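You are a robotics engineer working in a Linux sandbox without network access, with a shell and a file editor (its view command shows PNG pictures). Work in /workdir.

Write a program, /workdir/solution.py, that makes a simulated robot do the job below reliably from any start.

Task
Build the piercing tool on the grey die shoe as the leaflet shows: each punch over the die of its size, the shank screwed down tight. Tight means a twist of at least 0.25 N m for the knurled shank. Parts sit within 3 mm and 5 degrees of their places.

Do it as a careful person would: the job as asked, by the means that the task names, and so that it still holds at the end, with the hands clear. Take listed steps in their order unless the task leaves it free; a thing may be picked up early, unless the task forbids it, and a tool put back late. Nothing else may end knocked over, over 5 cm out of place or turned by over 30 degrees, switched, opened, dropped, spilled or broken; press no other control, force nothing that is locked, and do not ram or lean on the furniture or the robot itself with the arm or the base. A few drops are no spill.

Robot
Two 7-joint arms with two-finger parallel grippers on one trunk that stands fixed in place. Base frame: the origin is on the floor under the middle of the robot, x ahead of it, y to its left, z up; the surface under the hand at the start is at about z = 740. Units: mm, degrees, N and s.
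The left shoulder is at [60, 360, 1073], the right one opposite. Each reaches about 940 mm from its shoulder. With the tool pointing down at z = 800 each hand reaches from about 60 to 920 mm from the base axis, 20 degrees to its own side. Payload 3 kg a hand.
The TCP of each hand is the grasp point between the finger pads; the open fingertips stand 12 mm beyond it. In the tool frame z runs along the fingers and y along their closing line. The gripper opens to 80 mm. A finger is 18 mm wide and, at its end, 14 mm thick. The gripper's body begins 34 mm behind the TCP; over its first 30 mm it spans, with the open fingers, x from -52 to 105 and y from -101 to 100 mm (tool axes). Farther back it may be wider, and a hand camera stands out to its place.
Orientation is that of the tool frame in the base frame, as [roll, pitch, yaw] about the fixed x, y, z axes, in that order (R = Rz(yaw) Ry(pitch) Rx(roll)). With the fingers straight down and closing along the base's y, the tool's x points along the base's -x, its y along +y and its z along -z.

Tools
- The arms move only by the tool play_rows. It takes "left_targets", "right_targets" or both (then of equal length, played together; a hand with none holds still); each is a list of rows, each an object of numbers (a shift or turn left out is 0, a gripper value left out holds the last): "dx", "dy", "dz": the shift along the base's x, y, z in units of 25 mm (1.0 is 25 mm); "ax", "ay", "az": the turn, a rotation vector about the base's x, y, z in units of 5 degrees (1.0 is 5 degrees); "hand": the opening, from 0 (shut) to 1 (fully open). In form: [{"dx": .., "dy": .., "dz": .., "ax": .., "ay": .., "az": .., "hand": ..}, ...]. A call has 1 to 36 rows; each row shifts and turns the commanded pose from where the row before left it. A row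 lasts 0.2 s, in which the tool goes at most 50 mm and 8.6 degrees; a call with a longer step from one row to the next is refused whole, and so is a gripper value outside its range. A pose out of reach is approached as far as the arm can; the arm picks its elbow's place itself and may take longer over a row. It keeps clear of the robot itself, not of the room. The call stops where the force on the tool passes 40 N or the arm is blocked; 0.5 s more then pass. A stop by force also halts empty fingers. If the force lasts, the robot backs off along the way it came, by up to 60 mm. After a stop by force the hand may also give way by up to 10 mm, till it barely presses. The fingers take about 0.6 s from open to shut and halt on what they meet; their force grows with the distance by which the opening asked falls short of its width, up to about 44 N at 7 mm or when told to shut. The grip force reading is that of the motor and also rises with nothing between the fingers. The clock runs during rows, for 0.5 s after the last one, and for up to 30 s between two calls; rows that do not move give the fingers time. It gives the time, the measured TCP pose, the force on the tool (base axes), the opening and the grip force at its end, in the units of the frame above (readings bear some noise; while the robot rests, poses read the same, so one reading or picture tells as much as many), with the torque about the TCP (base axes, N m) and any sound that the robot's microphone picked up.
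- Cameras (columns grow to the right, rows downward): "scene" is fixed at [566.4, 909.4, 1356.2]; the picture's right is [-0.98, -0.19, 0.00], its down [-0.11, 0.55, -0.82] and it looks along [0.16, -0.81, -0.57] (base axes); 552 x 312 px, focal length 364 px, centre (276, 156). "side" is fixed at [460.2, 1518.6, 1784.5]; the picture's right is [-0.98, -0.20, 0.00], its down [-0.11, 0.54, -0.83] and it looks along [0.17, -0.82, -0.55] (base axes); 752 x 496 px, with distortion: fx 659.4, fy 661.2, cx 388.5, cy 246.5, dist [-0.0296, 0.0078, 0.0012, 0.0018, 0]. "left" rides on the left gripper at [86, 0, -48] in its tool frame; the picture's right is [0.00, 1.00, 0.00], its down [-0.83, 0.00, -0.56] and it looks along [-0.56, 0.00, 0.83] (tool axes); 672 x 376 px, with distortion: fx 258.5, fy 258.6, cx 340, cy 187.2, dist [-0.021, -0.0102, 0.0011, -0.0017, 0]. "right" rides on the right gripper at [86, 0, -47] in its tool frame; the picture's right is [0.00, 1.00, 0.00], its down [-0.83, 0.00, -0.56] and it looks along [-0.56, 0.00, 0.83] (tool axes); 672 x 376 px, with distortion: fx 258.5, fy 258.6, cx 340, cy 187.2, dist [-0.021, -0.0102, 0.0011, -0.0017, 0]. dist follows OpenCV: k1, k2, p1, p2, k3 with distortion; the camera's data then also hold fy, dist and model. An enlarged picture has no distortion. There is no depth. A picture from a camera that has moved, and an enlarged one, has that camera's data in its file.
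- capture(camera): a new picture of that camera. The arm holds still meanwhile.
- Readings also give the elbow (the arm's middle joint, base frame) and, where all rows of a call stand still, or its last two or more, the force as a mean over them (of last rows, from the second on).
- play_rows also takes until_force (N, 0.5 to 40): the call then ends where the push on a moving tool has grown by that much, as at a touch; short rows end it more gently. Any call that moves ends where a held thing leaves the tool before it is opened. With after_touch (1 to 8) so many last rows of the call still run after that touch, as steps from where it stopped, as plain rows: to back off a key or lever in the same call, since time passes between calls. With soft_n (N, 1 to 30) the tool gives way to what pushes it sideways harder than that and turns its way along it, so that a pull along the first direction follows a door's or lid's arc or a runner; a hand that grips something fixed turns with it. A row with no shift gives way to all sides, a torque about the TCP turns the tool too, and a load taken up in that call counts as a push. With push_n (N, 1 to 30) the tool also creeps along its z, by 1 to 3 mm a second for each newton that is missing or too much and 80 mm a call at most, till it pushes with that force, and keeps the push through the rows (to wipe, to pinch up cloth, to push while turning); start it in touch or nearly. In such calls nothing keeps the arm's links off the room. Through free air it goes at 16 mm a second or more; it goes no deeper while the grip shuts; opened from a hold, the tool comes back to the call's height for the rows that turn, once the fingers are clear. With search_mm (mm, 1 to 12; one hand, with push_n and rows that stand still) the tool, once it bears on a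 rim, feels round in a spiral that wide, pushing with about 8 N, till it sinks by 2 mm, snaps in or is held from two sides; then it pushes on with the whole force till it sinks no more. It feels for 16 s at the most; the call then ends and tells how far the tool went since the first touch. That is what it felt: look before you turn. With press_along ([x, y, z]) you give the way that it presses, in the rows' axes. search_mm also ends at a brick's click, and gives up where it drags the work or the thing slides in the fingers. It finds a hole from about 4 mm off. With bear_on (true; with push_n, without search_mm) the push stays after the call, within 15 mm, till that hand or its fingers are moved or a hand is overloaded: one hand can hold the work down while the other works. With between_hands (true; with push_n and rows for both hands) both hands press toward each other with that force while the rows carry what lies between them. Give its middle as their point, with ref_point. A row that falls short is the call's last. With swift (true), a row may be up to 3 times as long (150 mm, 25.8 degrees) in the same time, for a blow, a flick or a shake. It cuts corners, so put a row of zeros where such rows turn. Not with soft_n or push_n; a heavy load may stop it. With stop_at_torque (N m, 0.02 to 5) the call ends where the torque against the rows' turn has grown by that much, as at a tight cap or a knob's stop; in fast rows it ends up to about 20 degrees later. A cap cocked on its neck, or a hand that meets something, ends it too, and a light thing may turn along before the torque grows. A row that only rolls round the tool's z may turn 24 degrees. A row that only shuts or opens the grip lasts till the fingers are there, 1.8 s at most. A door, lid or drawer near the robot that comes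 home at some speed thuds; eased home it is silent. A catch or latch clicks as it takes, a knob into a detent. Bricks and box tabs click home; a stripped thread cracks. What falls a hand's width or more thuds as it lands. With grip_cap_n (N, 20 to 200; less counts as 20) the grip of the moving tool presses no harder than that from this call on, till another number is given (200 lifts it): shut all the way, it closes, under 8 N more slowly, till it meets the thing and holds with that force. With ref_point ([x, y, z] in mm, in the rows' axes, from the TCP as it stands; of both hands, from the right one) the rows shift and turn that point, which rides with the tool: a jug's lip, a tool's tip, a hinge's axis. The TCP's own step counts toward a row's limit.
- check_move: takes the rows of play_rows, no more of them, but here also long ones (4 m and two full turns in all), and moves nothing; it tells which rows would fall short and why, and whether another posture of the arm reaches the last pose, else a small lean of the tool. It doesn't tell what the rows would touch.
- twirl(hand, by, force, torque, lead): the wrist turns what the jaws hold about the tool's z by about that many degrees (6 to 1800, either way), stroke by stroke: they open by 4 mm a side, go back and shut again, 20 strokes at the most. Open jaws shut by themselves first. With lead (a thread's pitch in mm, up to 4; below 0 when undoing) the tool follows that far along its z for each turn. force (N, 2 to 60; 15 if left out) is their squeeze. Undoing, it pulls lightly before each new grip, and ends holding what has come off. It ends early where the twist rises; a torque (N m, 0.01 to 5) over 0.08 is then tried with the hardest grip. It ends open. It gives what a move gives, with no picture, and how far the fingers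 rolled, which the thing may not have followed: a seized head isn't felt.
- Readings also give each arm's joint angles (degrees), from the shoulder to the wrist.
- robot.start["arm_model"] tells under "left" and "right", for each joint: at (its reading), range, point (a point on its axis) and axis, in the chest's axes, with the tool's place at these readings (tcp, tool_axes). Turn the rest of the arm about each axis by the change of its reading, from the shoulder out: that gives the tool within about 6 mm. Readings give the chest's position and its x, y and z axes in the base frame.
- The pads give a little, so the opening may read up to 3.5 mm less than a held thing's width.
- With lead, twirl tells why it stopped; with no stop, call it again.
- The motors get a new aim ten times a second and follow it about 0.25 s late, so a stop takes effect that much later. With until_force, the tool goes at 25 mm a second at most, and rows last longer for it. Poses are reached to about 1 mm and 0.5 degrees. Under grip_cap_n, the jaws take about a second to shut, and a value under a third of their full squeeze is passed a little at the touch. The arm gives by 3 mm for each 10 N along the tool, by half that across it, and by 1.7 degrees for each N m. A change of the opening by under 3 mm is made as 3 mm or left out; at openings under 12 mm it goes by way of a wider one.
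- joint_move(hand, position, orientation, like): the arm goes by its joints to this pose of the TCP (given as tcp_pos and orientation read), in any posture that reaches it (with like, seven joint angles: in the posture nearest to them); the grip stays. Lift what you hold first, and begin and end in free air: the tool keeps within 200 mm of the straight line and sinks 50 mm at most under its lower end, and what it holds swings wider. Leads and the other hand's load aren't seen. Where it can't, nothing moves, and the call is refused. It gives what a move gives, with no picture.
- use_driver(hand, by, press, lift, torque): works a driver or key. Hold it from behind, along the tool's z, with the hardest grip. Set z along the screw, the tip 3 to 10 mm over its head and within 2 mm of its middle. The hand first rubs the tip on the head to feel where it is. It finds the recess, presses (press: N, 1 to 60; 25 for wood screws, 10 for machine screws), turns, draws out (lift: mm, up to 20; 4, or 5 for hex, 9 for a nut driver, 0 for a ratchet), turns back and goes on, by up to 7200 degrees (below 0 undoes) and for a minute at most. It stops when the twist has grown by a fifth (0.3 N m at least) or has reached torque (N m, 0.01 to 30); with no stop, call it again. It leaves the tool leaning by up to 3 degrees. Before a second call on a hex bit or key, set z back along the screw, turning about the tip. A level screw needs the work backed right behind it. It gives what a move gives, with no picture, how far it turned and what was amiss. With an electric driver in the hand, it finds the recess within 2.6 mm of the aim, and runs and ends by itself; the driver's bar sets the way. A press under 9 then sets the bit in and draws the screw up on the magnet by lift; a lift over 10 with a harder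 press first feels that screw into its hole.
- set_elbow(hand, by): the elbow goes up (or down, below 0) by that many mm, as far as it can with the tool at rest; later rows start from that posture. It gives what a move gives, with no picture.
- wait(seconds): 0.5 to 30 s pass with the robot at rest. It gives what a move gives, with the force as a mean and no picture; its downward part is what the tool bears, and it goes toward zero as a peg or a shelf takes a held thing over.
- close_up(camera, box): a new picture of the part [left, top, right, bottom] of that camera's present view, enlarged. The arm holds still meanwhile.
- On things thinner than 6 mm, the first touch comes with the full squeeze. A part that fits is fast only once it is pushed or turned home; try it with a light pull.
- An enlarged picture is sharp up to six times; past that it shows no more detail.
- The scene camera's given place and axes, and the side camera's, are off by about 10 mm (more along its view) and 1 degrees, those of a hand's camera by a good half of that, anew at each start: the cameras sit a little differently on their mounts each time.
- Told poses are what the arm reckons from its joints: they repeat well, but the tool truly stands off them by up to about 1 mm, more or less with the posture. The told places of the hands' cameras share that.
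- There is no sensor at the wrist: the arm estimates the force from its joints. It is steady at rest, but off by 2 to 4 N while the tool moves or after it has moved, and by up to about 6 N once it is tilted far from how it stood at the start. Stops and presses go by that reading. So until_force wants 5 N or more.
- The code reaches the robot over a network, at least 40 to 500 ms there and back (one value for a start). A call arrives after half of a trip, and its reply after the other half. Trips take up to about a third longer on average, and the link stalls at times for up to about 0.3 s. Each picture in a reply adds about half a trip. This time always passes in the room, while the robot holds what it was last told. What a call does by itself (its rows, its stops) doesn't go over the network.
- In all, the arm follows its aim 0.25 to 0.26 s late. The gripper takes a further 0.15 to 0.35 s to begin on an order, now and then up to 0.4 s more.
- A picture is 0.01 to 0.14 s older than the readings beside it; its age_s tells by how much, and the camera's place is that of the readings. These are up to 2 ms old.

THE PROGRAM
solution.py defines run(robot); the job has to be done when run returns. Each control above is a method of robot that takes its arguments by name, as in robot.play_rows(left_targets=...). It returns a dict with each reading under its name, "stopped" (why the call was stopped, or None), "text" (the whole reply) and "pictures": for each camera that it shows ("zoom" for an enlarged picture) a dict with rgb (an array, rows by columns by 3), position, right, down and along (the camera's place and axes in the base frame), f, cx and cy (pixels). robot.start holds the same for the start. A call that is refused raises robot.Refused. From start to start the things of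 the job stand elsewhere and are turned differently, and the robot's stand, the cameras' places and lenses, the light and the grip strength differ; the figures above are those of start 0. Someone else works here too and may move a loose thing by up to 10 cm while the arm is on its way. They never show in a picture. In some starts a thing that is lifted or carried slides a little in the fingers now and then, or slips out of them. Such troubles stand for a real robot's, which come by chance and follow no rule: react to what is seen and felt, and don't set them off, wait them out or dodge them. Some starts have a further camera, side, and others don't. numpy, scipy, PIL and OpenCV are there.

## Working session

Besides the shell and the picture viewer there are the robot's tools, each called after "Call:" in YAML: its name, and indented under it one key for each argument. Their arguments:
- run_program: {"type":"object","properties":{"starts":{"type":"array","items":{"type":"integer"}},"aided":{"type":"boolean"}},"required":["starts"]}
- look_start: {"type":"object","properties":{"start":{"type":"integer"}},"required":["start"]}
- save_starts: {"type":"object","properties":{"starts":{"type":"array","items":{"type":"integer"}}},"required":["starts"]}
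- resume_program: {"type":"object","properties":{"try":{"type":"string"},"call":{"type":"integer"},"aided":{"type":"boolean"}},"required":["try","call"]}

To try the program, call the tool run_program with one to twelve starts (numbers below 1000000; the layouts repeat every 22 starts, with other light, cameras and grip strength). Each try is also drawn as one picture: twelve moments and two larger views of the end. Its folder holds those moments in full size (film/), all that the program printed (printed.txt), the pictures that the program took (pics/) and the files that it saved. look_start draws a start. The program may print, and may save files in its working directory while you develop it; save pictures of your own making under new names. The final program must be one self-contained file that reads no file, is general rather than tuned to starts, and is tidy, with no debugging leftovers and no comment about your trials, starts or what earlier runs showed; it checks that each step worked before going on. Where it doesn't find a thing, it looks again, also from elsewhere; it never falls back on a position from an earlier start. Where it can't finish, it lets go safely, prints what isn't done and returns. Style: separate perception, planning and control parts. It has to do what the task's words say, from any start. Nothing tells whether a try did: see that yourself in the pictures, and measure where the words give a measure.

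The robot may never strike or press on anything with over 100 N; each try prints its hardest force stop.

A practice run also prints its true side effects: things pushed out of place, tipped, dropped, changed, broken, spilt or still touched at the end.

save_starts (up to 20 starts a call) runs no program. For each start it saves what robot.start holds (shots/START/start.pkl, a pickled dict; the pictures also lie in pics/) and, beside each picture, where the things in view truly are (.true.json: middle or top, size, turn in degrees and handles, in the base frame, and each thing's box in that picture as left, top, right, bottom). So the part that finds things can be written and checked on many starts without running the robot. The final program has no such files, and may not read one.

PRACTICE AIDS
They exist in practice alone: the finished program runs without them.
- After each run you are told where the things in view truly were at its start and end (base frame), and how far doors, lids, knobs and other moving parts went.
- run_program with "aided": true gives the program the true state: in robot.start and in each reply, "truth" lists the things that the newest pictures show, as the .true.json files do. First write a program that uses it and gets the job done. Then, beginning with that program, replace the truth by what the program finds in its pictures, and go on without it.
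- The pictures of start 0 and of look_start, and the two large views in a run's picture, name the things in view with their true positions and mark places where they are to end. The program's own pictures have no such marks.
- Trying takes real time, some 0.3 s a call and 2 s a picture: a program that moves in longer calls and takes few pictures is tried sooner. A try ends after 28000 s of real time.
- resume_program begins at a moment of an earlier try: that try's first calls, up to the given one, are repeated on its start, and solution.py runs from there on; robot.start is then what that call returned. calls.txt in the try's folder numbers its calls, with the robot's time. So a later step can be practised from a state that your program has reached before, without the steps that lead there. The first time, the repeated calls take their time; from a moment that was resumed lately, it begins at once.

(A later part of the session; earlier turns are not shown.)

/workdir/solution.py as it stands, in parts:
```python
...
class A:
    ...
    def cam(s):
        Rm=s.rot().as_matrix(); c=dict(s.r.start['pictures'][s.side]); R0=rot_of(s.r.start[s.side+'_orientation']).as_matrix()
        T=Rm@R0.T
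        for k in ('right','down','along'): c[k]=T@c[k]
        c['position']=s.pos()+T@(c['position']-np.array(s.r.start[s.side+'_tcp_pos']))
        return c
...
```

View /workdir/v/a.png

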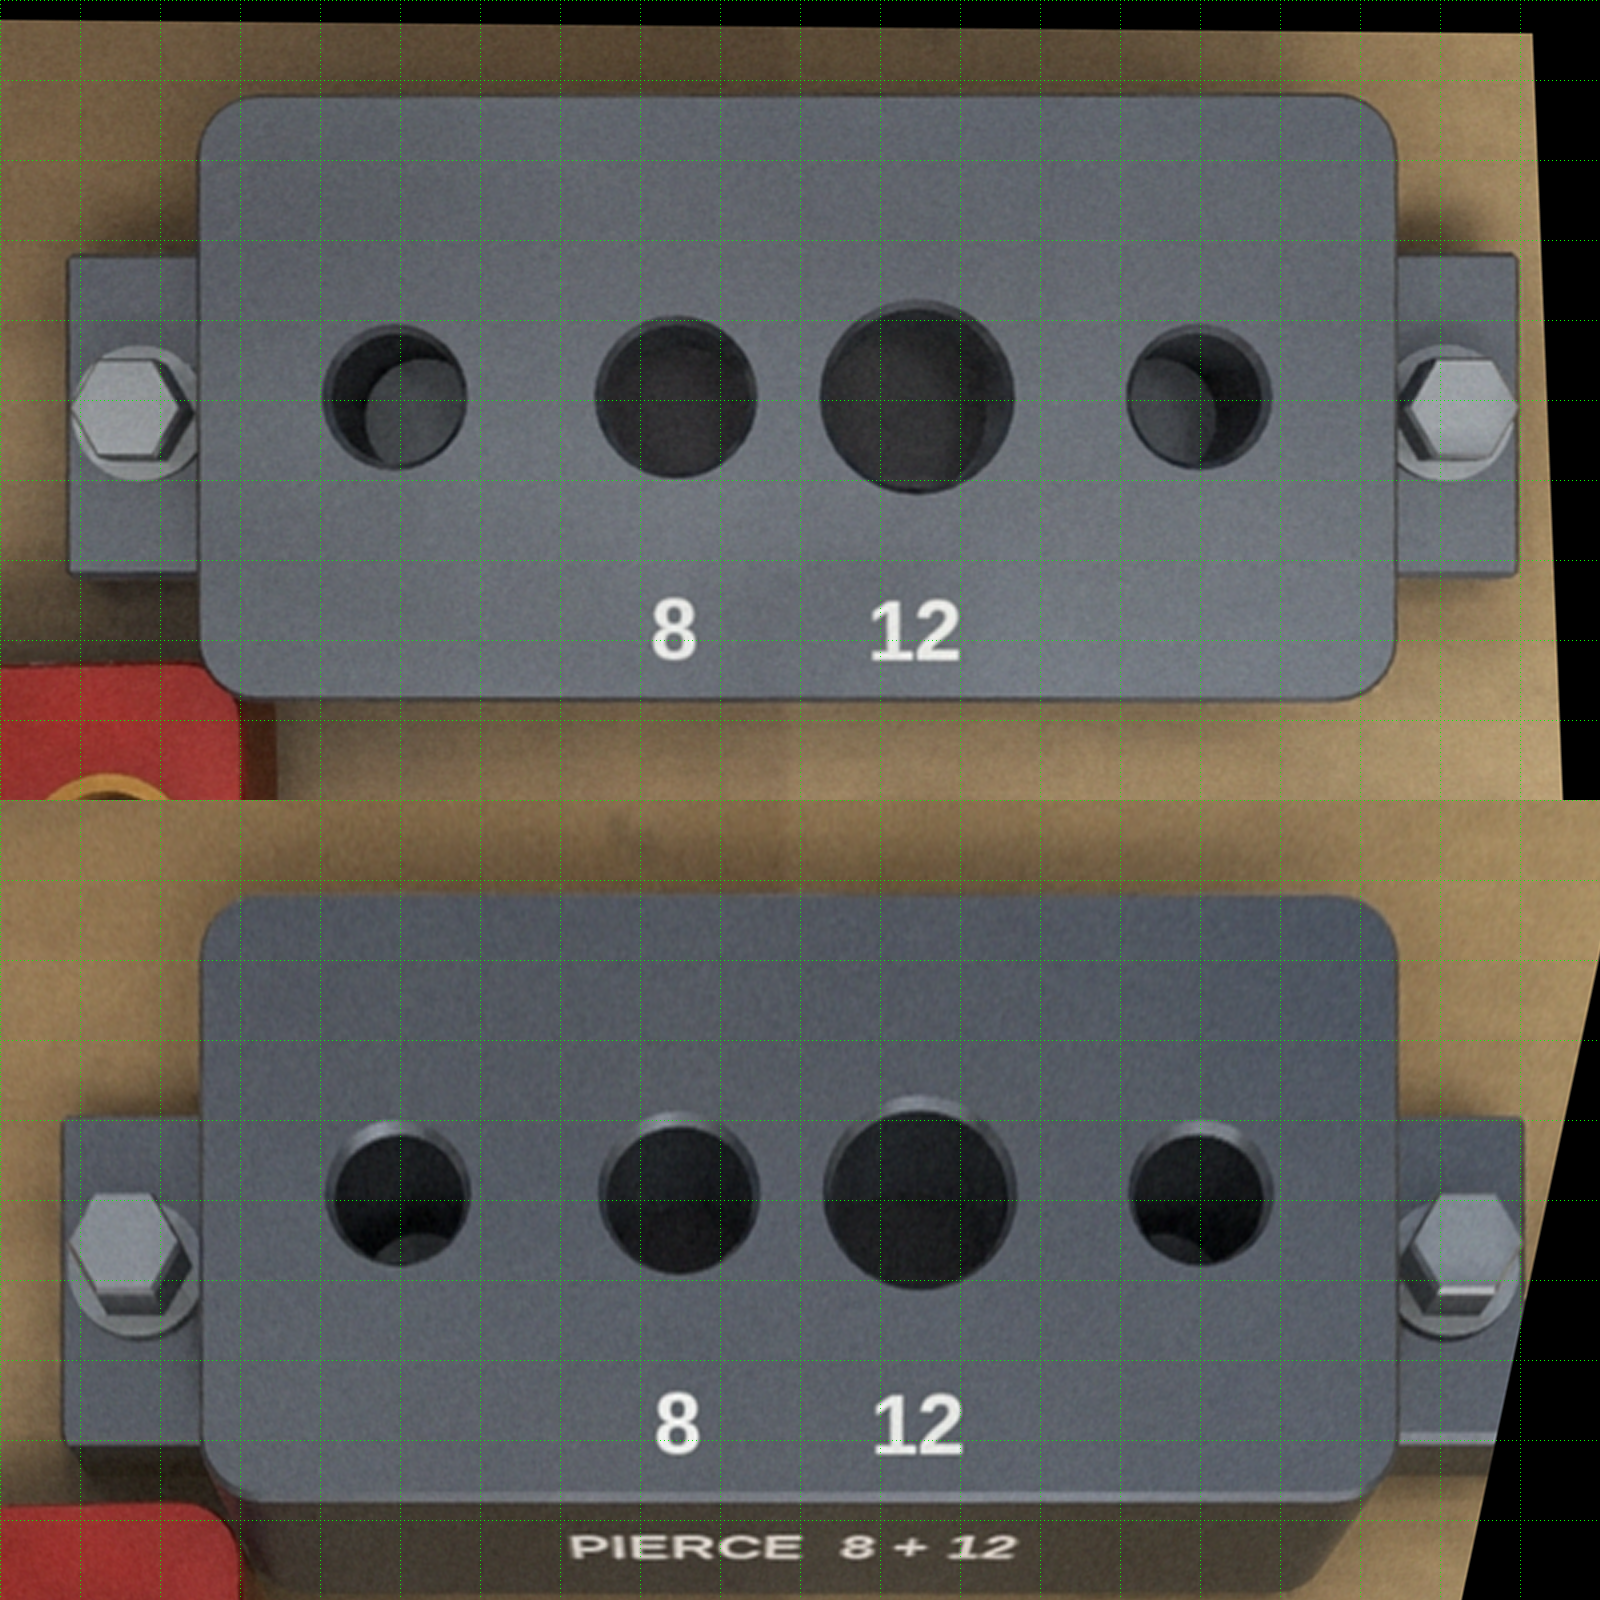

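```bash
cd /workdir
mkdir -p src; cat > src/a_geometry.py <<'EOF'
"""Builds the piercing tool on the die shoe, step by step as its leaflet shows.

Units are mm, degrees, N and s. Poses are 4 x 4 matrices in the base frame. A part's own frame
has its origin in the middle of its foot and z up; the x of a plate points to its large hole.
"""
import itertools
import math
from dataclasses import dataclass, field

import cv2
import numpy as np
from scipy.optimize import least_squares
from scipy.spatial.transform import Rotation

# ----------------------------------------------------------------------------------------------
# Geometry
# ----------------------------------------------------------------------------------------------

UP = np.array([0.0, 0.0, 1.0])


def unit(v):
    v = np.asarray(v, float)
    return v / np.maximum(np.linalg.norm(v, axis=-1, keepdims=True), 1e-12)


def turn(vector):
    """The rotation matrix of a rotation vector in degrees."""
    return cv2.Rodrigues(np.radians(np.asarray(vector, float)))[0]


def turn_vector(matrix):
    return Rotation.from_matrix(matrix).as_rotvec(degrees=True)


def frame(position=(0, 0, 0), rotation=None):
    pose = np.eye(4)
    pose[:3, 3] = position
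    if rotation is not None:
        pose[:3, :3] = rotation
    return pose


def upright(position, yaw=0.0):
    return frame(position, turn([0, 0, yaw]))


def inverse(pose):
    return frame(-pose[:3, :3].T @ pose[:3, 3], pose[:3, :3].T)


def apply(pose, points):
    return np.asarray(points, float) @ pose[:3, :3].T + pose[:3, 3]


def shifted(pose, by):
    return frame(by) @ pose


def raised(pose, by):
    return shifted(pose, UP * by)


def yaw_of(pose):
    return math.degrees(math.atan2(pose[1, 0], pose[0, 0]))


def angle_between(a, b):
    return math.degrees(math.acos(np.clip(unit(a) @ unit(b), -1, 1)))


def lean_of(pose):
    return angle_between(pose[:3, 2], UP)


def wrap(angle):
    return (angle + 180) % 360 - 180


@dataclass
class Box:
    low: tuple
    high: tuple

    def blocks(self, points, eye):
        """Which of the sight lines from the points to the eye pass through the solid."""
        ray = eye - points
        ray = np.where(np.abs(ray) < 1e-9, 1e-9, ray)
        a, b = (self.low - points) / ray, (self.high - points) / ray
        return np.maximum(np.minimum(a, b).max(1), 0) < np.minimum(np.maximum(a, b).min(1), 1)

    def distance(self, points):
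        out = np.maximum(self.low - points, points - self.high)
        return np.linalg.norm(np.maximum(out, 0), axis=-1) + np.minimum(out.max(-1), 0)


@dataclass
class Cylinder:
    radius: float
    low: float
    high: float

    def blocks(self, points, eye):
        ray = eye - points
        rise = np.where(np.abs(ray[:, 2]) < 1e-9, 1e-9, ray[:, 2])
        t0, t1 = (self.low - points[:, 2]) / rise, (self.high - points[:, 2]) / rise
        a = (ray[:, :2] ** 2).sum(1) + 1e-9
        b = (ray[:, :2] * points[:, :2]).sum(1)
        gap = b * b - a * ((points[:, :2] ** 2).sum(1) - self.radius ** 2)
        root = np.sqrt(np.maximum(gap, 0))
        enter = np.maximum(np.maximum(np.minimum(t0, t1), (-b - root) / a), 0)
        leave = np.minimum(np.minimum(np.maximum(t0, t1), (-b + root) / a), 1)
        return (gap > 0) & (enter < leave)

    def distance(self, points):
        out = np.stack([np.hypot(points[..., 0], points[..., 1]) - self.radius,
                        np.maximum(self.low - points[..., 2], points[..., 2] - self.high)], -1)
        return np.linalg.norm(np.maximum(out, 0), axis=-1) + np.minimum(out.max(-1), 0)


def ring(radius, z, x=0.0, spacing=1.5):
    """Points and tangents of a level circle, as rows of six numbers."""
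    a = np.linspace(0, 2 * np.pi, max(20, int(2 * np.pi * radius / spacing)), endpoint=False)
    c, s, o = np.cos(a), np.sin(a), np.zeros_like(a)
    return np.stack([x + radius * c, radius * s, o + z, -s, c, o], 1)


def line(start, end, spacing=1.5):
    start, end = np.asarray(start, float), np.asarray(end, float)
    count = max(1, int(np.linalg.norm(end - start) / spacing))
    t = ((np.arange(count) + 0.5) / count)[:, None]
    return np.hstack([start + t * (end - start), np.tile(unit(end - start), (count, 1))])


def rounded_rectangle(length, width, corner, z, spacing=3.0):
    a, b = length / 2 - corner, width / 2 - corner
    arcs = ring(corner, z, spacing=spacing)
    arcs[:, :2] += np.sign(arcs[:, :2] + 1e-9) * [a, b]
    sides = [line([-s * a, -s * width / 2, z], [s * a, -s * width / 2, z], spacing) for s in (1, -1)]
    ends = [line([s * length / 2, -s * b, z], [s * length / 2, s * b, z], spacing) for s in (1, -1)]
    return np.vstack([arcs] + sides + ends)


class Turned:
    """A part made on a lathe: its outer profile of (radius, height) pairs, and its bore."""

    round = True

    def __init__(self, profile, bore=0.0):
        self.profile, self.bore = np.array(profile, float), bore
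        self.radius, self.height = self.profile.max(0)
        steps = list(zip(self.profile[:-1], self.profile[1:]))
        self.flanks = [(a, b) for a, b in steps if b[1] - a[1] > 1.6]
        self.solids = [Cylinder(max(a[0], b[0]), a[1], b[1]) for a, b in steps if b[1] > a[1]]
        self.core = [Cylinder(min(a[0], b[0]) - 0.15, a[1] + 0.05, b[1] - 0.05)
                     for a, b in steps if b[1] > a[1]]
        rings = [ring(r, z) for r, z in self.profile]
        self.rims = np.vstack(rings + [ring(bore, z) for z in (0, self.height) if bore])

    def edges(self, eye):
        """The edges that can be seen from this point of the part's frame."""
        bearing, away = math.atan2(eye[1], eye[0]), math.hypot(eye[0], eye[1])
        found = [self.rims]
        for (r0, z0), (r1, z1) in self.flanks:
            facing = (r0 + (r1 - r0) / (z1 - z0) * (eye[2] - z0)) / max(away, 1e-6)
            for side in (-1, 1) if abs(facing) < 1 else ():
                a = bearing + side * math.acos(facing)
                c, s = math.cos(a), math.sin(a)
                found.append(line([r0 * c, r0 * s, z0], [r1 * c, r1 * s, z1]))
        return unhidden(np.vstack(found), eye, self.core)


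class Slab:
    """A plate with round corners and a row of chamfered holes, each (x, radius, chamfer)."""

    round = False

    def __init__(self, length, width, height, corner, holes, rings=()):
        self.length, self.width, self.height, self.holes = length, width, height, holes
        self.radius = math.hypot(length, width) / 2
        self.solids = [Box((-length / 2, -width / 2, 0), (length / 2, width / 2, height))]
        self.core = [Box((0.6 - length / 2, 0.6 - width / 2, 0.4),
                         (length / 2 - 0.6, width / 2 - 0.6, height - 0.4))]
        face = [rounded_rectangle(length - 0.6, width - 0.6, corner, height - 0.3)]
        face += [ring(r + chamfer, height, x) for x, r, chamfer in holes]
        face += [ring(r, height, x) for x, r in rings]
        self.face = np.vstack(face)
        self.foot = rounded_rectangle(length, width, corner, 0.3, spacing=6.0)
        self.throats = np.vstack([np.zeros((0, 6))] + [ring(r, height - c, x) for x, r, c in holes if c])

    def edges(self, eye):
        sight = unit(eye - self.throats[:, :3])
        inward = np.cross(UP, self.throats[:, 3:])
        lit = (sight * (inward + UP)).sum(1) > 0.6
        outward = np.cross(self.foot[:, 3:], UP)
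        near = (unit(eye - self.foot[:, :3]) * outward).sum(1) > 0.15
        return np.vstack([self.face, self.throats[lit], self.foot[near]])


def unhidden(edges, eye, solids):
    keep = np.ones(len(edges), bool)
    for solid in solids:
        keep &= ~solid.blocks(edges[:, :3], eye)
    return edges[keep]


@dataclass
class Body:
    """Solids at a pose: something that hides the view or must not be run into."""
    solids: list
    pose: np.ndarray

    def blocks(self, points, eye):
        back = inverse(self.pose)
        points, eye = apply(back, points), apply(back, eye)
        return np.any([solid.blocks(points, eye) for solid in self.solids], 0)

    def distance(self, points):
        points = apply(inverse(self.pose), points)
        return np.min([solid.distance(points) for solid in self.solids], 0)


EOF
cat > src/c_vision.py <<'EOF'
# ----------------------------------------------------------------------------------------------
# Perception: fitting shapes to the edges in a picture
# ----------------------------------------------------------------------------------------------

class View:
    """A picture and the pose of its camera, corrected by what is known of the camera's mount."""

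    def __init__(self, picture, mount=np.eye(4), screens=()):
        self.rgb = np.ascontiguousarray(picture["rgb"])
        axes = np.stack([picture["right"], picture["down"], picture["along"]], 1)
        u, _, vt = np.linalg.svd(axes)
        self.told = frame(picture["position"], u @ vt)
        self.pose = self.told @ mount
        self.focal = np.array([picture["f"], picture.get("fy", picture["f"])], float)
        self.centre = np.array([picture["cx"], picture["cy"]], float) - 0.5
        self.dist = picture.get("dist")
        self.size = np.array(self.rgb.shape[1::-1])
        self.screens = list(screens)
        self._slopes = {}

    @property
    def eye(self):
        return self.pose[:3, 3]

    def project(self, points, pose=None):
        local = apply(inverse(self.pose if pose is None else pose), points)
        xy = local[..., :2] / np.maximum(local[..., 2:], 1.0)
        if self.dist is not None:
            k1, k2, p1, p2, k3 = self.dist
            x, y = np.clip(xy[..., 0], -1.7, 1.7), np.clip(xy[..., 1], -1.1, 1.1)
            r2 = x * x + y * y
            gain = 1 + r2 * (k1 + r2 * (k2 + r2 * k3))
            xy = np.stack([x * gain + 2 * p1 * x * y + p2 * (r2 + 2 * x * x),
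                           y * gain + p1 * (r2 + 2 * y * y) + 2 * p2 * x * y], -1)
        return xy * self.focal + self.centre

    def scale(self, point):
        """Pixels to the millimetre at this point."""
        return self.focal[0] / max(apply(inverse(self.pose), point)[2], 1.0)

    def inside(self, pixels, margin=2):
        return ((pixels >= margin) & (pixels <= self.size - 1 - margin)).all(-1)

    def sees(self, points, others=()):
        seen = self.inside(self.project(points))
        for body in itertools.chain(self.screens, others):
            seen &= ~body.blocks(points, self.eye)
        return seen

    def colours(self, points):
        return sample(self.rgb, self.project(points)).astype(np.float32)

    def slopes(self, blur):
        """The structure tensor (xx, xy, yy) of the colours, in units of the picture's grain."""
        if blur not in self._slopes:
            tone = cv2.GaussianBlur(np.sqrt(self.rgb.astype(np.float32) + 8), (0, 0), blur)
            dx, dy = (cv2.Scharr(tone, -1, a, 1 - a, scale=1 / 32) for a in (1, 0))
            tensor = np.dstack([(dx * dx).sum(2), (dx * dy).sum(2), (dy * dy).sum(2)])
            grain = np.median(tensor[..., 0] + tensor[..., 2]) + (0.02 / blur) ** 2
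            self._slopes[blur] = (tensor / grain).astype(np.float32)
        return self._slopes[blur]

    def edge_strength(self, pixels, normals, blur):
        """How steeply the colour changes across a line through each pixel, and not along it."""
        xx, xy, yy = np.moveaxis(sample(self.slopes(blur), pixels), -1, 0)
        nx, ny = normals[..., 0], normals[..., 1]
        across = xx * nx * nx + 2 * xy * nx * ny + yy * ny * ny
        steep = np.sqrt(np.maximum(across, 0)) - 1.5 * np.sqrt(np.maximum(xx + yy - across, 0))
        return np.maximum(steep, 0) * self.inside(pixels)


def sample(image, pixels):
    flat = np.asarray(pixels, np.float32).reshape(-1, 2)
    count = len(flat)
    padded = np.zeros((-(-max(count, 1) // 1024) * 1024, 2), np.float32)
    padded[:count] = flat
    values = cv2.remap(image, padded.reshape(-1, 1024, 2), None, cv2.INTER_LINEAR,
                       borderMode=cv2.BORDER_REPLICATE)
    return values.reshape(len(padded), -1)[:count].reshape(np.shape(pixels)[:-1] + image.shape[2:])


def credit(strength):
    """How much an edge of this strength counts, from 0 to 1."""
    return strength ** 2 / (strength ** 2 + 9.0)


def outline(view, shape, pose, others=()):
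    """The shape's edge points in sight (in its own frame), and their normals in the picture."""
    edges = shape.edges(apply(inverse(pose), view.eye))
    edges = edges[view.sees(apply(pose, edges[:, :3]), others)]
    step = view.project(apply(pose, edges[:, :3] + 0.1 * edges[:, 3:])) - view.project(apply(pose, edges[:, :3]))
    return edges[:, :3], unit(step[:, ::-1] * [1, -1])


def nudged(pose, change, pivot):
    """The pose shifted by change[:3] and turned by change[3:] about the pivot (base axes)."""
    rotation = turn(change[3:])
    return frame(pivot + change[:3] - rotation @ pivot, rotation) @ pose


@dataclass
class Match:
    pose: np.ndarray
    score: float
    count: int = 0
    spread: np.ndarray = None


def sweep(view, shape, poses, shifts, others=(), keep=3):
    """The best of all these poses under all these shifts, judged by the edges under the outline."""
    step = np.sort(np.linalg.norm(shifts - shifts[0], axis=1))[min(1, len(shifts) - 1)]
    blur = float(np.clip(round(0.5 * step * view.scale(poses[0][:3, 3])), 1, 4))
    found = []
    for pose in poses:
        points, normals = outline(view, shape, pose, others)
        if len(points) < 15:
            continue
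        some = np.linspace(0, len(points) - 1, min(len(points), 160)).astype(int)
        pixels = view.project(apply(pose, points[some])[None] + shifts[:, None])
        strength = view.edge_strength(pixels, normals[some][None], blur)
        scores = (strength / (strength + 8)).mean(1)
        for _ in range(keep):
            best = scores.argmax()
            found.append(Match(shifted(pose, shifts[best]), float(scores[best])))
            scores[np.linalg.norm(shifts - shifts[best], axis=1) < 2.5 * step] = -1
    return sorted(found, key=lambda match: -match.score)[:keep]


def grid(*axes):
    """All shifts along the given (direction, reach, step) axes."""
    shifts = np.zeros((1, 3))
    for direction, reach, step in axes:
        count = int(round(reach / step))
        along = np.arange(-count, count + 1)[:, None] * step * np.asarray(direction, float)
        shifts = (shifts[:, None] + along[None]).reshape(-1, 3)
    return shifts


def level_grid(reach, step):
    return grid(((1, 0, 0), reach, step), ((0, 1, 0), reach, step))


def edge_candidates(view, pixels, normals, reach):
    """Offsets and credits of the edges that cross each normal within the reach."""
    t = np.arange(-math.ceil(reach) - 1, math.ceil(reach) + 1.1, 0.5)
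    strength = view.edge_strength(pixels[:, None] + t[:, None] * normals[:, None], normals[:, None], 1.0)
    before, here, after = strength[:, :-2], strength[:, 1:-1], strength[:, 2:]
    peak = (here > before) & (here >= after)
    offsets = t[1:-1] + 0.25 * (before - after) / np.minimum(before - 2 * here + after, -1e-6) * peak
    return offsets, credit(here) * peak * (0.5 + 0.5 * here / (here.max(1, keepdims=True) + 1e-6))


def refine(views, shape, start, doubt, others=(), prior=None, reach=1.5):
    """Pulls the shape's outline onto the edges in the views.

    doubt is the 6 x 6 covariance of the prior pose's shift and turn about the shape's middle.
    """
    prior = start if prior is None else prior
    middle = np.array([0, 0, shape.height / 2])
    stiffness = np.linalg.inv(doubt)
    pose, score, count, normal_matrix = start, 0.0, 0, stiffness
    for widths in ((0.6, 0.45, 0.35, 0.25), (0.3, 0.2, 0.12), (0.0, 0.0, 0.0)):
        pivot, rows = apply(pose, middle), []
        for view in views:
            points, normals = outline(view, shape, pose, others)
            pixels = view.project(apply(pose, points))
            slope = np.stack([((view.project(apply(nudged(pose, 0.01 * axis, pivot), points)) - pixels)
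                               * normals).sum(1) / 0.01 for axis in np.eye(6)], 1)
            span = max(reach * view.scale(pivot), 2.5)
            rows.append((slope, span) + edge_candidates(view, pixels, normals, span))
        count = sum(len(row[0]) for row in rows)
        if count < 15:
            return Match(start, 0.0, count, doubt)
        strayed = np.r_[pivot - apply(prior, middle), turn_vector(pose[:3, :3] @ prior[:3, :3].T)]
        change = np.zeros(6)
        for width in np.repeat(widths, 2):
            normal_matrix, pull, score = stiffness.copy(), -stiffness @ strayed, 0.0
            for slope, span, offsets, credits in rows:
                sigma = max(width * span, 0.9)
                miss = offsets - (slope @ change)[:, None]
                weights = credits * np.exp(-0.5 * (miss / sigma) ** 2)
                total = weights.sum(1)
                aim = (weights * offsets).sum(1) / (total + 1e-9)
                trust = total / (total + 0.25) / (4 * sigma ** 2)
                normal_matrix += slope.T @ (slope * trust[:, None])
                pull += slope.T @ (aim * trust)
                score += weights.max(1).sum() / count
            change = np.linalg.solve(normal_matrix, pull)
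        pose = nudged(pose, change, pivot)
    return Match(pose, float(score), count, np.linalg.inv(normal_matrix))


def doubt_of(shift, spin, axes=np.eye(3)):
    """A covariance from the doubts in shift (mm) and turn (degrees) along the given axes."""
    both = np.kron(np.eye(2), axes)
    return both @ np.diag(np.r_[shift, spin].astype(float) ** 2) @ both.T


def locate(view, shape, poses, shifts, doubt, others=(), keep=3):
    """The best match of the shape near the given poses."""
    matches = [refine([view], shape, rough.pose, doubt, others)
               for rough in sweep(view, shape, poses, shifts, others, keep)]
    return max(matches, key=lambda match: match.score, default=Match(poses[0], 0.0, 0, doubt))


EOF
cat > src/b_parts.py <<'EOF'
# ----------------------------------------------------------------------------------------------
# The parts
# ----------------------------------------------------------------------------------------------

SHOE = Slab(150, 76, 24, 8, [(-50, 8.25, 0.9), (-15, 9.25, 0.9), (15, 11.25, 0.9), (50, 8.25, 0.9)])
STRIPPER = Slab(136, 44, 14, 7, [(-50, 8.6, 1.0), (-15, 4.6, 1.0), (15, 6.6, 1.0), (50, 8.6, 1.0)])
TOP_PLATE = Slab(136, 52, 16, 7, [(-50, 8.3, 1.0), (-15, 4.3, 0.8), (0, 5.3, 0.8), (15, 6.3, 0.8), (50, 8.3, 1.0)],
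                 rings=[(-50, 11.5), (50, 11.5)])
SMALL_BUTTON = Turned([(8, 0), (9, 1), (9, 15), (8.2, 16)], bore=4.5)
LARGE_BUTTON = Turned([(10, 0), (11, 1), (11, 15), (10.2, 16)], bore=6.5)
PILLAR = Turned([(6, 0), (8, 4), (8, 88), (6, 92)])
SPRING = Turned([(14.5, 0), (14.5, 32)], bore=9)
SMALL_PUNCH = Turned([(4, 0), (4, 56), (6.5, 56), (6.5, 66)])
LARGE_PUNCH = Turned([(6, 0), (6, 56), (8.5, 56), (8.5, 66)])
SHANK = Turned([(5, 0), (5, 18), (24, 18), (24, 26), (12.5, 26), (12.5, 52)])
RACK = Slab(210, 36, 24, 4, [(-75, 9, 0), (-25, 9, 0), (25, 5, 0), (75, 7, 0)], rings=[(-97, 2.5), (97, 2.5)])


EOF
cat > dev/lib.py <<'EOF'
import glob,pickle,sys
exec(''.join(open(f).read() for f in sorted(glob.glob('/workdir/src/*.py'))))
np.set_printoptions(suppress=True,linewidth=200,precision=2)
def overlay(view,items,k=2,others=()):
    im=cv2.resize(view.rgb[...,::-1],None,fx=k,fy=k,interpolation=cv2.INTER_CUBIC)
    for shape,pose in items:
        p,n=outline(view,shape,pose,others)
        for u in view.project(apply(pose,p)): cv2.circle(im,tuple(int(round(((c+.5)*k-.5)*16)) for c in u),12,(0,255,0),-1,cv2.LINE_AA,4)
    return im
def tile(ims,cols,out):
    h=max(i.shape[0] for i in ims); w=max(i.shape[1] for i in ims)
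    ims=[cv2.copyMakeBorder(i,0,h-i.shape[0],0,w-i.shape[1],0) for i in ims]
    while len(ims)%cols: ims.append(ims[0]*0)
    cv2.imwrite(out,np.vstack([np.hstack(ims[i:i+cols]) for i in range(0,len(ims),cols)]))
EOF
cat > dev/t1.py <<'EOF'
exec(open('/workdir/dev/lib.py').read())
import time
D=pickle.load(open('dev/geo0.pkl','rb'))
M={}
for side in('left','right'):
    obs=[]
    for d in D:
        if d['name']=='shoe' and d['side']==side:
            v=View(d['pic']); t=time.time()
            m=locate(v,SHOE,[upright([788,133,740],-90)],level_grid(14,1),doubt_of([5,5,5],[1.5,1.5,1.5]))
            m=refine([v],SHOE,m.pose,doubt_of([5,5,5],[1.5,1.5,1.5]))
            print(apply(m.pose,[0,0,24]),turn_vector(m.pose[:3,:3]@turn([0,0,90])),round(m.score,2),m.count,round(time.time()-t,2))
            obs.append((v,m))
    K=np.array([[x,y,24] for x in(-60,0,60) for y in(-25,25)])
    def res(x):
        mount=frame(x[:3],turn(x[3:6])); P=upright(x[6:9],x[9])
        return np.concatenate([((v.project(apply(P,K),v.told@mount)-v.project(apply(m.pose,K)))/v.scale(m.pose[:3,3])).ravel()/.3 for v,m in obs]+[x[:3]/4,x[3:6]/.5]+([(x[6:]-S)*3] if side=='right' else []))
    x=least_squares(res,np.r_[np.zeros(6),790,130,740,-90],loss='soft_l1').x; print(side,x,res(x).std()*.3); S=x[6:]
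    M[side]=frame(x[:3],turn(x[3:6]))
pickle.dump(M,open('dev/mounts0.pkl','wb'))
EOF
python3 dev/t1.py
```

```text
[788.46 129.78 762.63] [0.58 0.04 0.34] 0.56 459 0.1
[788.22 130.94 761.77] [ 0.69 -0.3   0.38] 0.57 443 0.09
[788.21 130.42 761.88] [0.59 1.01 0.36] 0.62 467 0.07
[789.44 130.41 762.31] [ 0.57 -0.11  0.72] 0.53 429 0.08
[787.92 130.32 762.  ] [ 0.36 -0.3   0.14] 0.58 467 0.07
[788.57 129.27 762.66] [-0.27  0.96 -0.01] 0.59 428 0.06
[788.76 131.09 763.48] [1.16 0.29 0.64] 0.6 415 0.06
[790.41 130.75 761.56] [-0.47 -0.57  0.32] 0.65 368 0.06
[790.96 130.54 762.14] [-0.55 -1.89  0.37] 0.69 417 0.09
[791.55 129.64 762.14] [-0.85 -0.98  0.29] 0.68 449 0.07
[792.7  129.61 763.01] [-0.86  0.09 -0.02] 0.67 467 0.07
[790.52 130.7  761.38] [-0.48 -0.54  0.31] 0.66 367 0.06
[788.39 130.82 762.68] [ 0.94 -0.17  0.5 ] 0.58 454 0.06
left [  1.82   1.98  -2.26  -0.28  -0.62   0.   789.77 129.76 741.65 -90.03] 0.20580539237757375
[792.89 131.03 755.39] [-1.1  -0.09  0.2 ] 0.63 409 0.08
[795.38 133.11 758.08] [-1.   -0.33 -0.17] 0.59 399 0.08
[792.09 134.01 753.45] [0.08 0.14 0.49] 0.7 332 0.08
[793.88 128.91 754.66] [-0.54 -0.41  0.42] 0.61 441 0.08
right [ -0.21   3.98 -10.55  -0.08   0.04   0.72 789.42 129.53 741.09 -90.08] 0.22763516518964655
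```

```bash
cd /workdir; cat > dev/t2.py <<'EOF'
exec(open('/workdir/dev/lib.py').read())
D=pickle.load(open('dev/geo0.pkl','rb')); M=pickle.load(open('dev/mounts0.pkl','rb'))
def V(n): return [View(d['pic'],M[d['side']]) for d in D if d['name']==n]
ims=[]
for n,shape,pose,idx in [('top',TOP_PLATE,upright([730,269,740],-89),0),('strip',STRIPPER,upright([631,409,740],-70),0),('spring',SPRING,upright([838,308,740]),1),('bs',SMALL_BUTTON,upright([712,110,740]),2),('bl',LARGE_BUTTON,upright([723,-19,740]),0),('shank',SHANK,upright([700,-180,746]),3),
   ('punch',LARGE_PUNCH,upright([820,-210,744]),3),('pillar',PILLAR,upright([820,-110,744]),3)]:
    vs=V(n)
    for v in vs:
        m=locate(v,shape,[pose],level_grid(4,.5),doubt_of([3,3,2],[.1,.1,2])); print(n,m.pose[:3,3],round(yaw_of(m.pose),2),round(m.score,2),m.count)
    m=refine(vs,shape,pose,doubt_of([3,3,2],[.1,.1,2])); print('  all',m.pose[:3,3],round(m.score,2))
    m=refine([vs[idx]],shape,m.pose,doubt_of([.5,.5,.5],[.1,.1,2]))
    it=[(shape,m.pose)]
    if n=='punch': it+=[(SMALL_PUNCH,shifted(m.pose,[0,50,0])),(RACK,upright(m.pose[:3,3]+[0,75,-4],-90))]
    if n=='pillar': it+=[(RACK,upright(m.pose[:3,3]+[0,-25,-4],-90))]
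    ims.append(overlay(vs[idx],it,1.4))
tile(ims,2,'v/a.png')
EOF
python3 dev/t2.py
```

```text
top [729.52 269.33 740.29] -88.75 0.6 500
top [729.44 269.61 740.44] -88.77 0.64 383
top [729.86 269.42 740.08] -88.87 0.58 463
  all [729.54 269.42 740.21] 0.58
strip [630.63 409.1  739.87] -69.58 0.56 369
strip [630.36 409.01 740.23] -69.51 0.61 253
strip [631.38 408.92 739.46] -69.67 0.52 338
  all [630.43 409.05 740.05] 0.52
spring [838.68 308.13 738.88] -0.01 0.46 168
spring [838.27 307.69 739.27] -0.02 0.5 168
spring [839.63 307.59 738.5 ] 0.0 0.44 149
  all [838.19 308.05 739.65] 0.41
bs [711.51 110.44 741.88] 0.0 0.53 128
bs [711.64 110.95 741.95] -0.0 0.57 128
bs [710.01 111.34 741.49] 0.0 0.48 129
  all [712.11 110.43 740.07] 0.32
bl [722.54 -19.57 740.82] 0.0 0.56 153
bl [722.43 -19.19 741.13] 0.0 0.56 156
bl [721.64 -18.85 740.91] 0.0 0.48 148
  all [723.37 -19.73 739.56] 0.34
shank [ 699.61 -180.55  745.14] -0.0 0.44 253
shank [ 700.14 -179.92  744.04] 0.0 0.39 257
shank [ 700.22 -180.55  744.07] 0.0 0.39 251
shank [ 700.15 -179.8   744.3 ] 0.0 0.37 265
  all [ 699.85 -180.34  744.46] 0.29
punch [ 821.04 -211.1   740.02] 0.0 0.51 136
punch [ 825.54 -208.08  739.33] 0.0 0.5 141
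punch [ 820.48 -210.85  742.58] 0.0 0.54 146
punch [ 822.36 -210.31  742.62] 0.0 0.52 143
  all [ 819.99 -210.32  742.98] 0.36
pillar [ 820.28 -110.56  743.7 ] -0.0 0.52 188
pillar [ 819.45 -110.4   743.93] 0.0 0.45 197
pillar [ 820.22 -110.28  743.99] -0.0 0.38 194
pillar [ 822.94 -110.54  743.29] 0.0 0.47 203
  all [ 820.02 -110.28  743.74] 0.41
```

View /workdir/v/a.png

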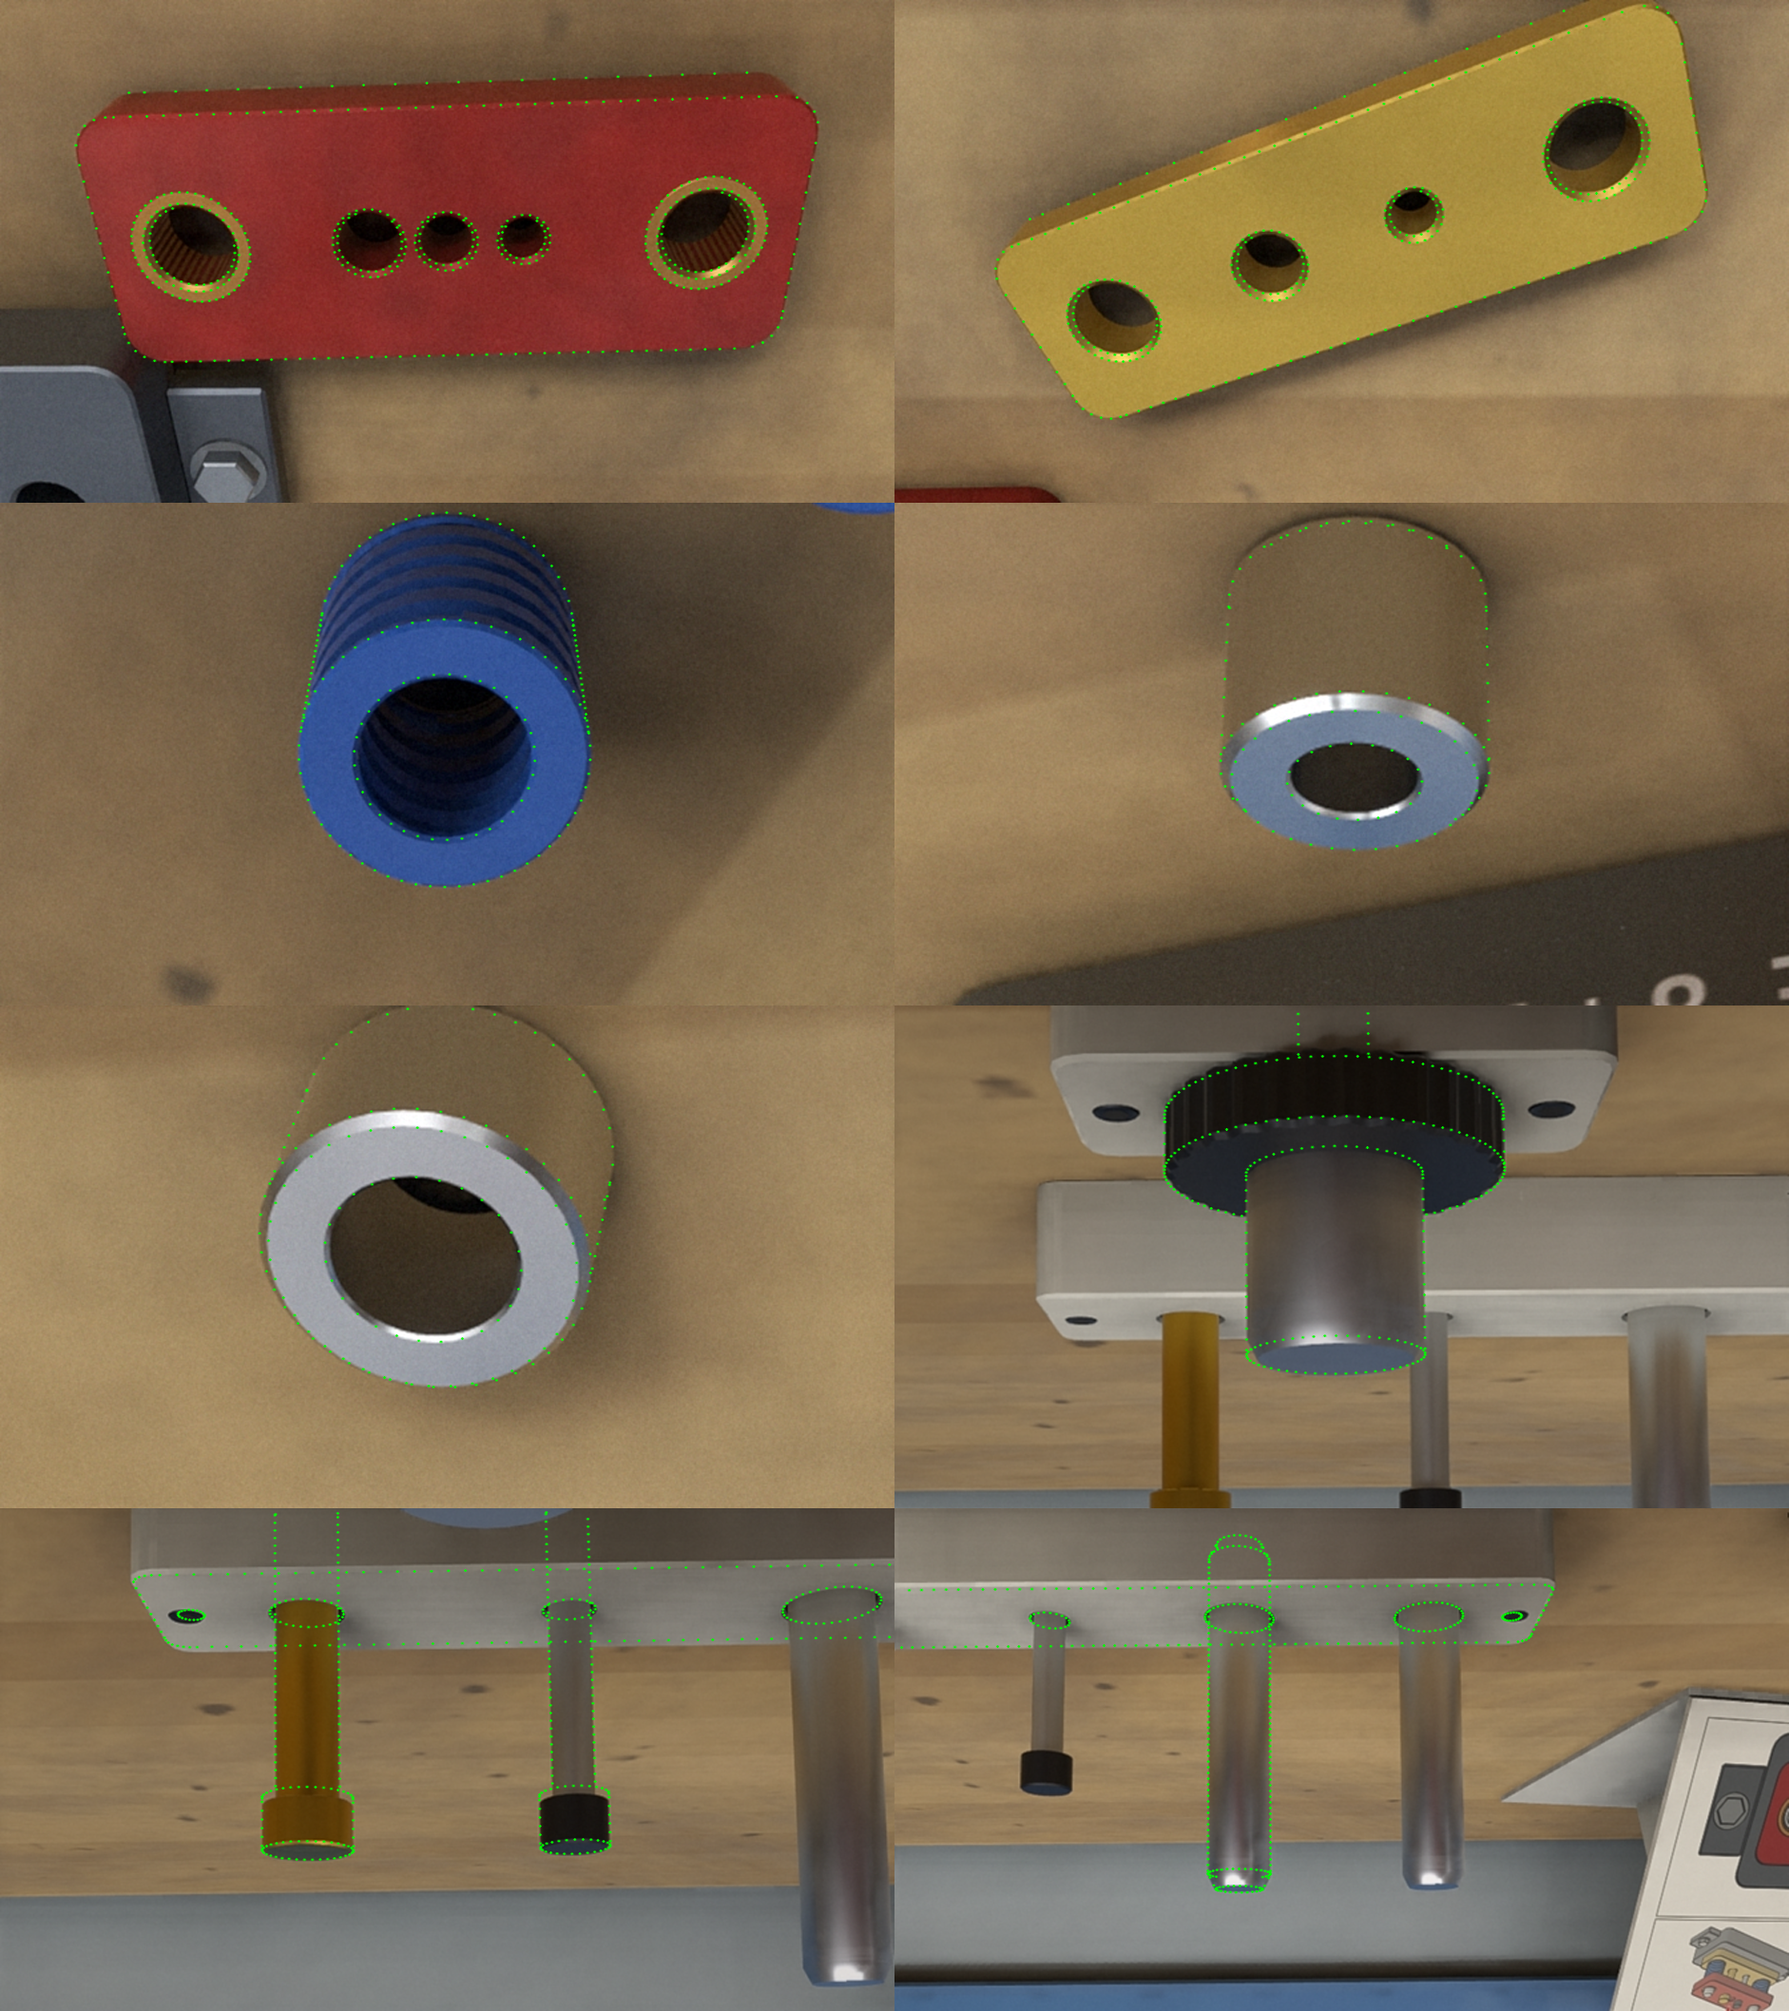

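```bash
cd /workdir
cat src/a_geometry.py > dev/proto_base.py; cat >> dev/proto_base.py <<'EOF'
np.set_printoptions(suppress=True,linewidth=200,precision=2)
R0=Rotation.from_euler('xyz',[180,0,180],degrees=True).as_matrix()
def att(h,t=0): return turn([0,0,h])@turn([0,t,0])@R0
class Arm:
    shared={}
    def __init__(s,robot,side):
        s.r=robot; s.side=side; Arm.shared['last']=robot.start
        s.sh=np.array([60,360 if side=='left' else -360]); s.h=0; s.t=0
        R=s.pose[:3,:3]; s.t=math.degrees(math.asin(R[2,0])); y=math.degrees(math.atan2(-R[0,1],R[1,1])); 
        g=s.get('joint angles')[6]+s.az(s.p); s.h=g+wrap(y-g)
    def get(s,k): return Arm.shared['last'][s.side+'_'+k]
    @property
    def p(s): return np.array(s.get('tcp_pos'))
    @property
    def pose(s): return frame(s.p,Rotation.from_euler('xyz',s.get('orientation'),degrees=True).as_matrix())
    def az(s,p): return math.degrees(math.atan2(p[1]-s.sh[1],p[0]-s.sh[0]))
    def call(s,name,**kw):
        r=getattr(s.r,name)(**kw); Arm.shared['last']=r
        ex=[l for l in r['text'].split('\n') if not l.startswith(('left_','right_','chest','time','left joints','right joints'))]
        if ex or r['stopped']: print('   !',r['stopped'],ex)
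        return r
    def rows(s,rows,**kw): return s.call('play_rows',**{s.side+'_targets':rows},**kw)
    def go(s,p,h=None,t=None,hand=None,step=35,**kw):
        h=s.h if h is None else h; t=s.t if t is None else t; p=np.array(p,float)
        n=int(max(1,np.ceil(np.linalg.norm(p-s.p)/step),np.ceil(np.hypot(h-s.h,t-s.t)/7.5)))
        P=s.pose; rows=[]
        for i in range(1,n+1):
            Q=frame(s.p+(p-s.p)*i/n,att(s.h+(h-s.h)*i/n,s.t+(t-s.t)*i/n))
            d=(Q[:3,3]-P[:3,3])/25; a=turn_vector(Q[:3,:3]@P[:3,:3].T)/5; P=Q
            rows.append(dict(zip(('dx','dy','dz','ax','ay','az'),map(float,[*d,*a]))))
        if hand is not None: rows[0]['hand']=hand/80
        s.h,s.t=h,t
        for i in range(0,n,36): r=s.rows(rows[i:i+36],**kw)
        return r
    def exact(s,p,**kw):
        s.go(p,**kw)
        for i in range(3):
            if np.linalg.norm((s.p-p)[:2])<.35: break
            s.go(p)
    def grip(s,w,**kw): s.rows([{'hand':w/80}],**kw); s.rows([{'dx':0.}]*2)
    def st(s,tag): print(tag,'t',Arm.shared['last']['time'],s.p,s.get('orientation'),'F',s.get('ft_force'),'M',s.get('moment'),'w',s.get('grip_width'),s.get('grip_force'),np.round(s.get('joint angles')).astype(int))
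def truth(robot,name,cam='scene'):
    for t in robot.capture(camera=cam)['truth']:
        if name in t['name']: print('      truth',t['name'],t['centre'],t['yaw'],t['tilt'])
def look(robot,P,w=260,cam='scene'):
    c=robot.start0[cam] if hasattr(robot,'start0') else CAM[cam]
    d=np.array(P)-c['position']; z=d@c['along']; u=c['cx']+c['f']*(d@c['right'])/z; v=c['cy']+c['f']*(d@c['down'])/z; h=w/2*c['f']/z
    return robot.close_up(camera=cam,box=[float(u-h),float(v-h*9/16),float(u+h),float(v+h*9/16)])
CAM={}
EOF
cat dev/proto_base.py > solution.py; cat >> solution.py <<'EOF'
def run(robot):
    CAM.update(robot.start['pictures'])
    L=Arm(robot,'left'); R=Arm(robot,'right'); print(robot.start['truth'][:1])
    R.go([500,-380,1000])
    S=np.array([790,130,766.])
    def pick(A,p,h,t,w,safe=880):
        A.go([*A.p[:2],max(A.p[2],safe)])
        A.go([*p[:2],safe],h,t,hand=w); A.exact(np.array(p)+[0,0,25]); A.exact(p,step=10); A.grip(0); A.st(' gripped')
        A.go([*p[:2],p[2]+30],step=10); A.go([*p[:2],safe]); A.st(' lifted'); robot.capture(camera=A.side)
    def put(A,p,h,t,w,travel,name,safe=880,F=10):
        p=np.array(p,float)
        A.go([*p[:2],safe],h,t); A.exact(p+[0,0,travel],step=20); A.st(' hover'); robot.capture(camera=A.side)
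        A.go(p,step=3,until_force=F); A.st(' in'); look(robot,[790,130,810])
        A.grip(w); A.go([*p[:2],safe],step=20); truth(robot,name)
    def press(A,p,h,t,safe=880):
        p=np.array(p,float); A.go([*p[:2],safe],h,t,hand=0); A.go(p+[0,0,14]); A.go(p-[0,0,6],step=3,until_force=20); A.st(' pressed'); A.go([*p[:2],safe])
    print('large button'); pick(L,[722.7,-19.4,760],-20,0,36); put(L,[790,115,779],0,0,32,13,'large die'); press(L,[790,115,778],0,0); truth(robot,'large die')
    print('small button'); pick(L,[711.8,110.4,760],0,0,32); put(L,[791,145,779],0,0,28,13,'small die'); press(L,[790,145,778],0,0); truth(robot,'small die')
    print('pillar 1'); pick(L,[820,-60,826],-209,32,32,safe=895); put(L,[790,180,822],-194,32,30,32,'pillar',safe=895)
    L.go([600,380,980])
    print('pillar 2'); pick(R,[820,-110,826],-162,28,32,safe=895); put(R,[790,80,822],-149,28,30,32,'pillar',safe=895)
    R.go([550,-300,980])
    print('stripper'); y=-69.6; u=np.array([math.cos(math.radians(y)),math.sin(math.radians(y)),0])
    pick(L,np.array([630.5,409,758])-13*u,y,0,62,safe=880); put(L,[790,143,784],-90,0,58,76,'stripper',safe=880)
    print('spring 1'); pick(L,[838.2,308,768],0,0,44,safe=890); put(L,[790,80,806],0,0,42,66,'spring',safe=890)
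    print('spring 2'); pick(L,[853,361,768],0,0,44,safe=890); put(L,[790,180,806],0,0,42,66,'spring',safe=890)
    print('top'); pick(L,[729.5,269.4,756],-88.8,0,68,safe=890); put(L,[790,130,824],-90,0,66,36,'top plate',safe=890)
    L.go([600,380,980])
    print('large punch'); pick(R,[820,-210,811],-169,36,30,safe=925); put(R,[790,115,843],-147,36,28,58,'large punch',safe=925)
    print('small punch'); pick(R,[820,-160,811],-165,40,28,safe=925); put(R,[790,145,843],-145,40,24,58,'small punch',safe=925)
    R.go([500,-400,1000])
    print('shank'); pick(L,[700,-180,790],-220,24,40,safe=900)
    L.go([790,130,900],-197,24); L.exact(np.array([790,130,878.])); L.go([790,130,860],step=2,until_force=6); L.st(' in'); look(robot,[790,130,840]); truth(robot,'shank')
EOF
```

```text
(no output)
```

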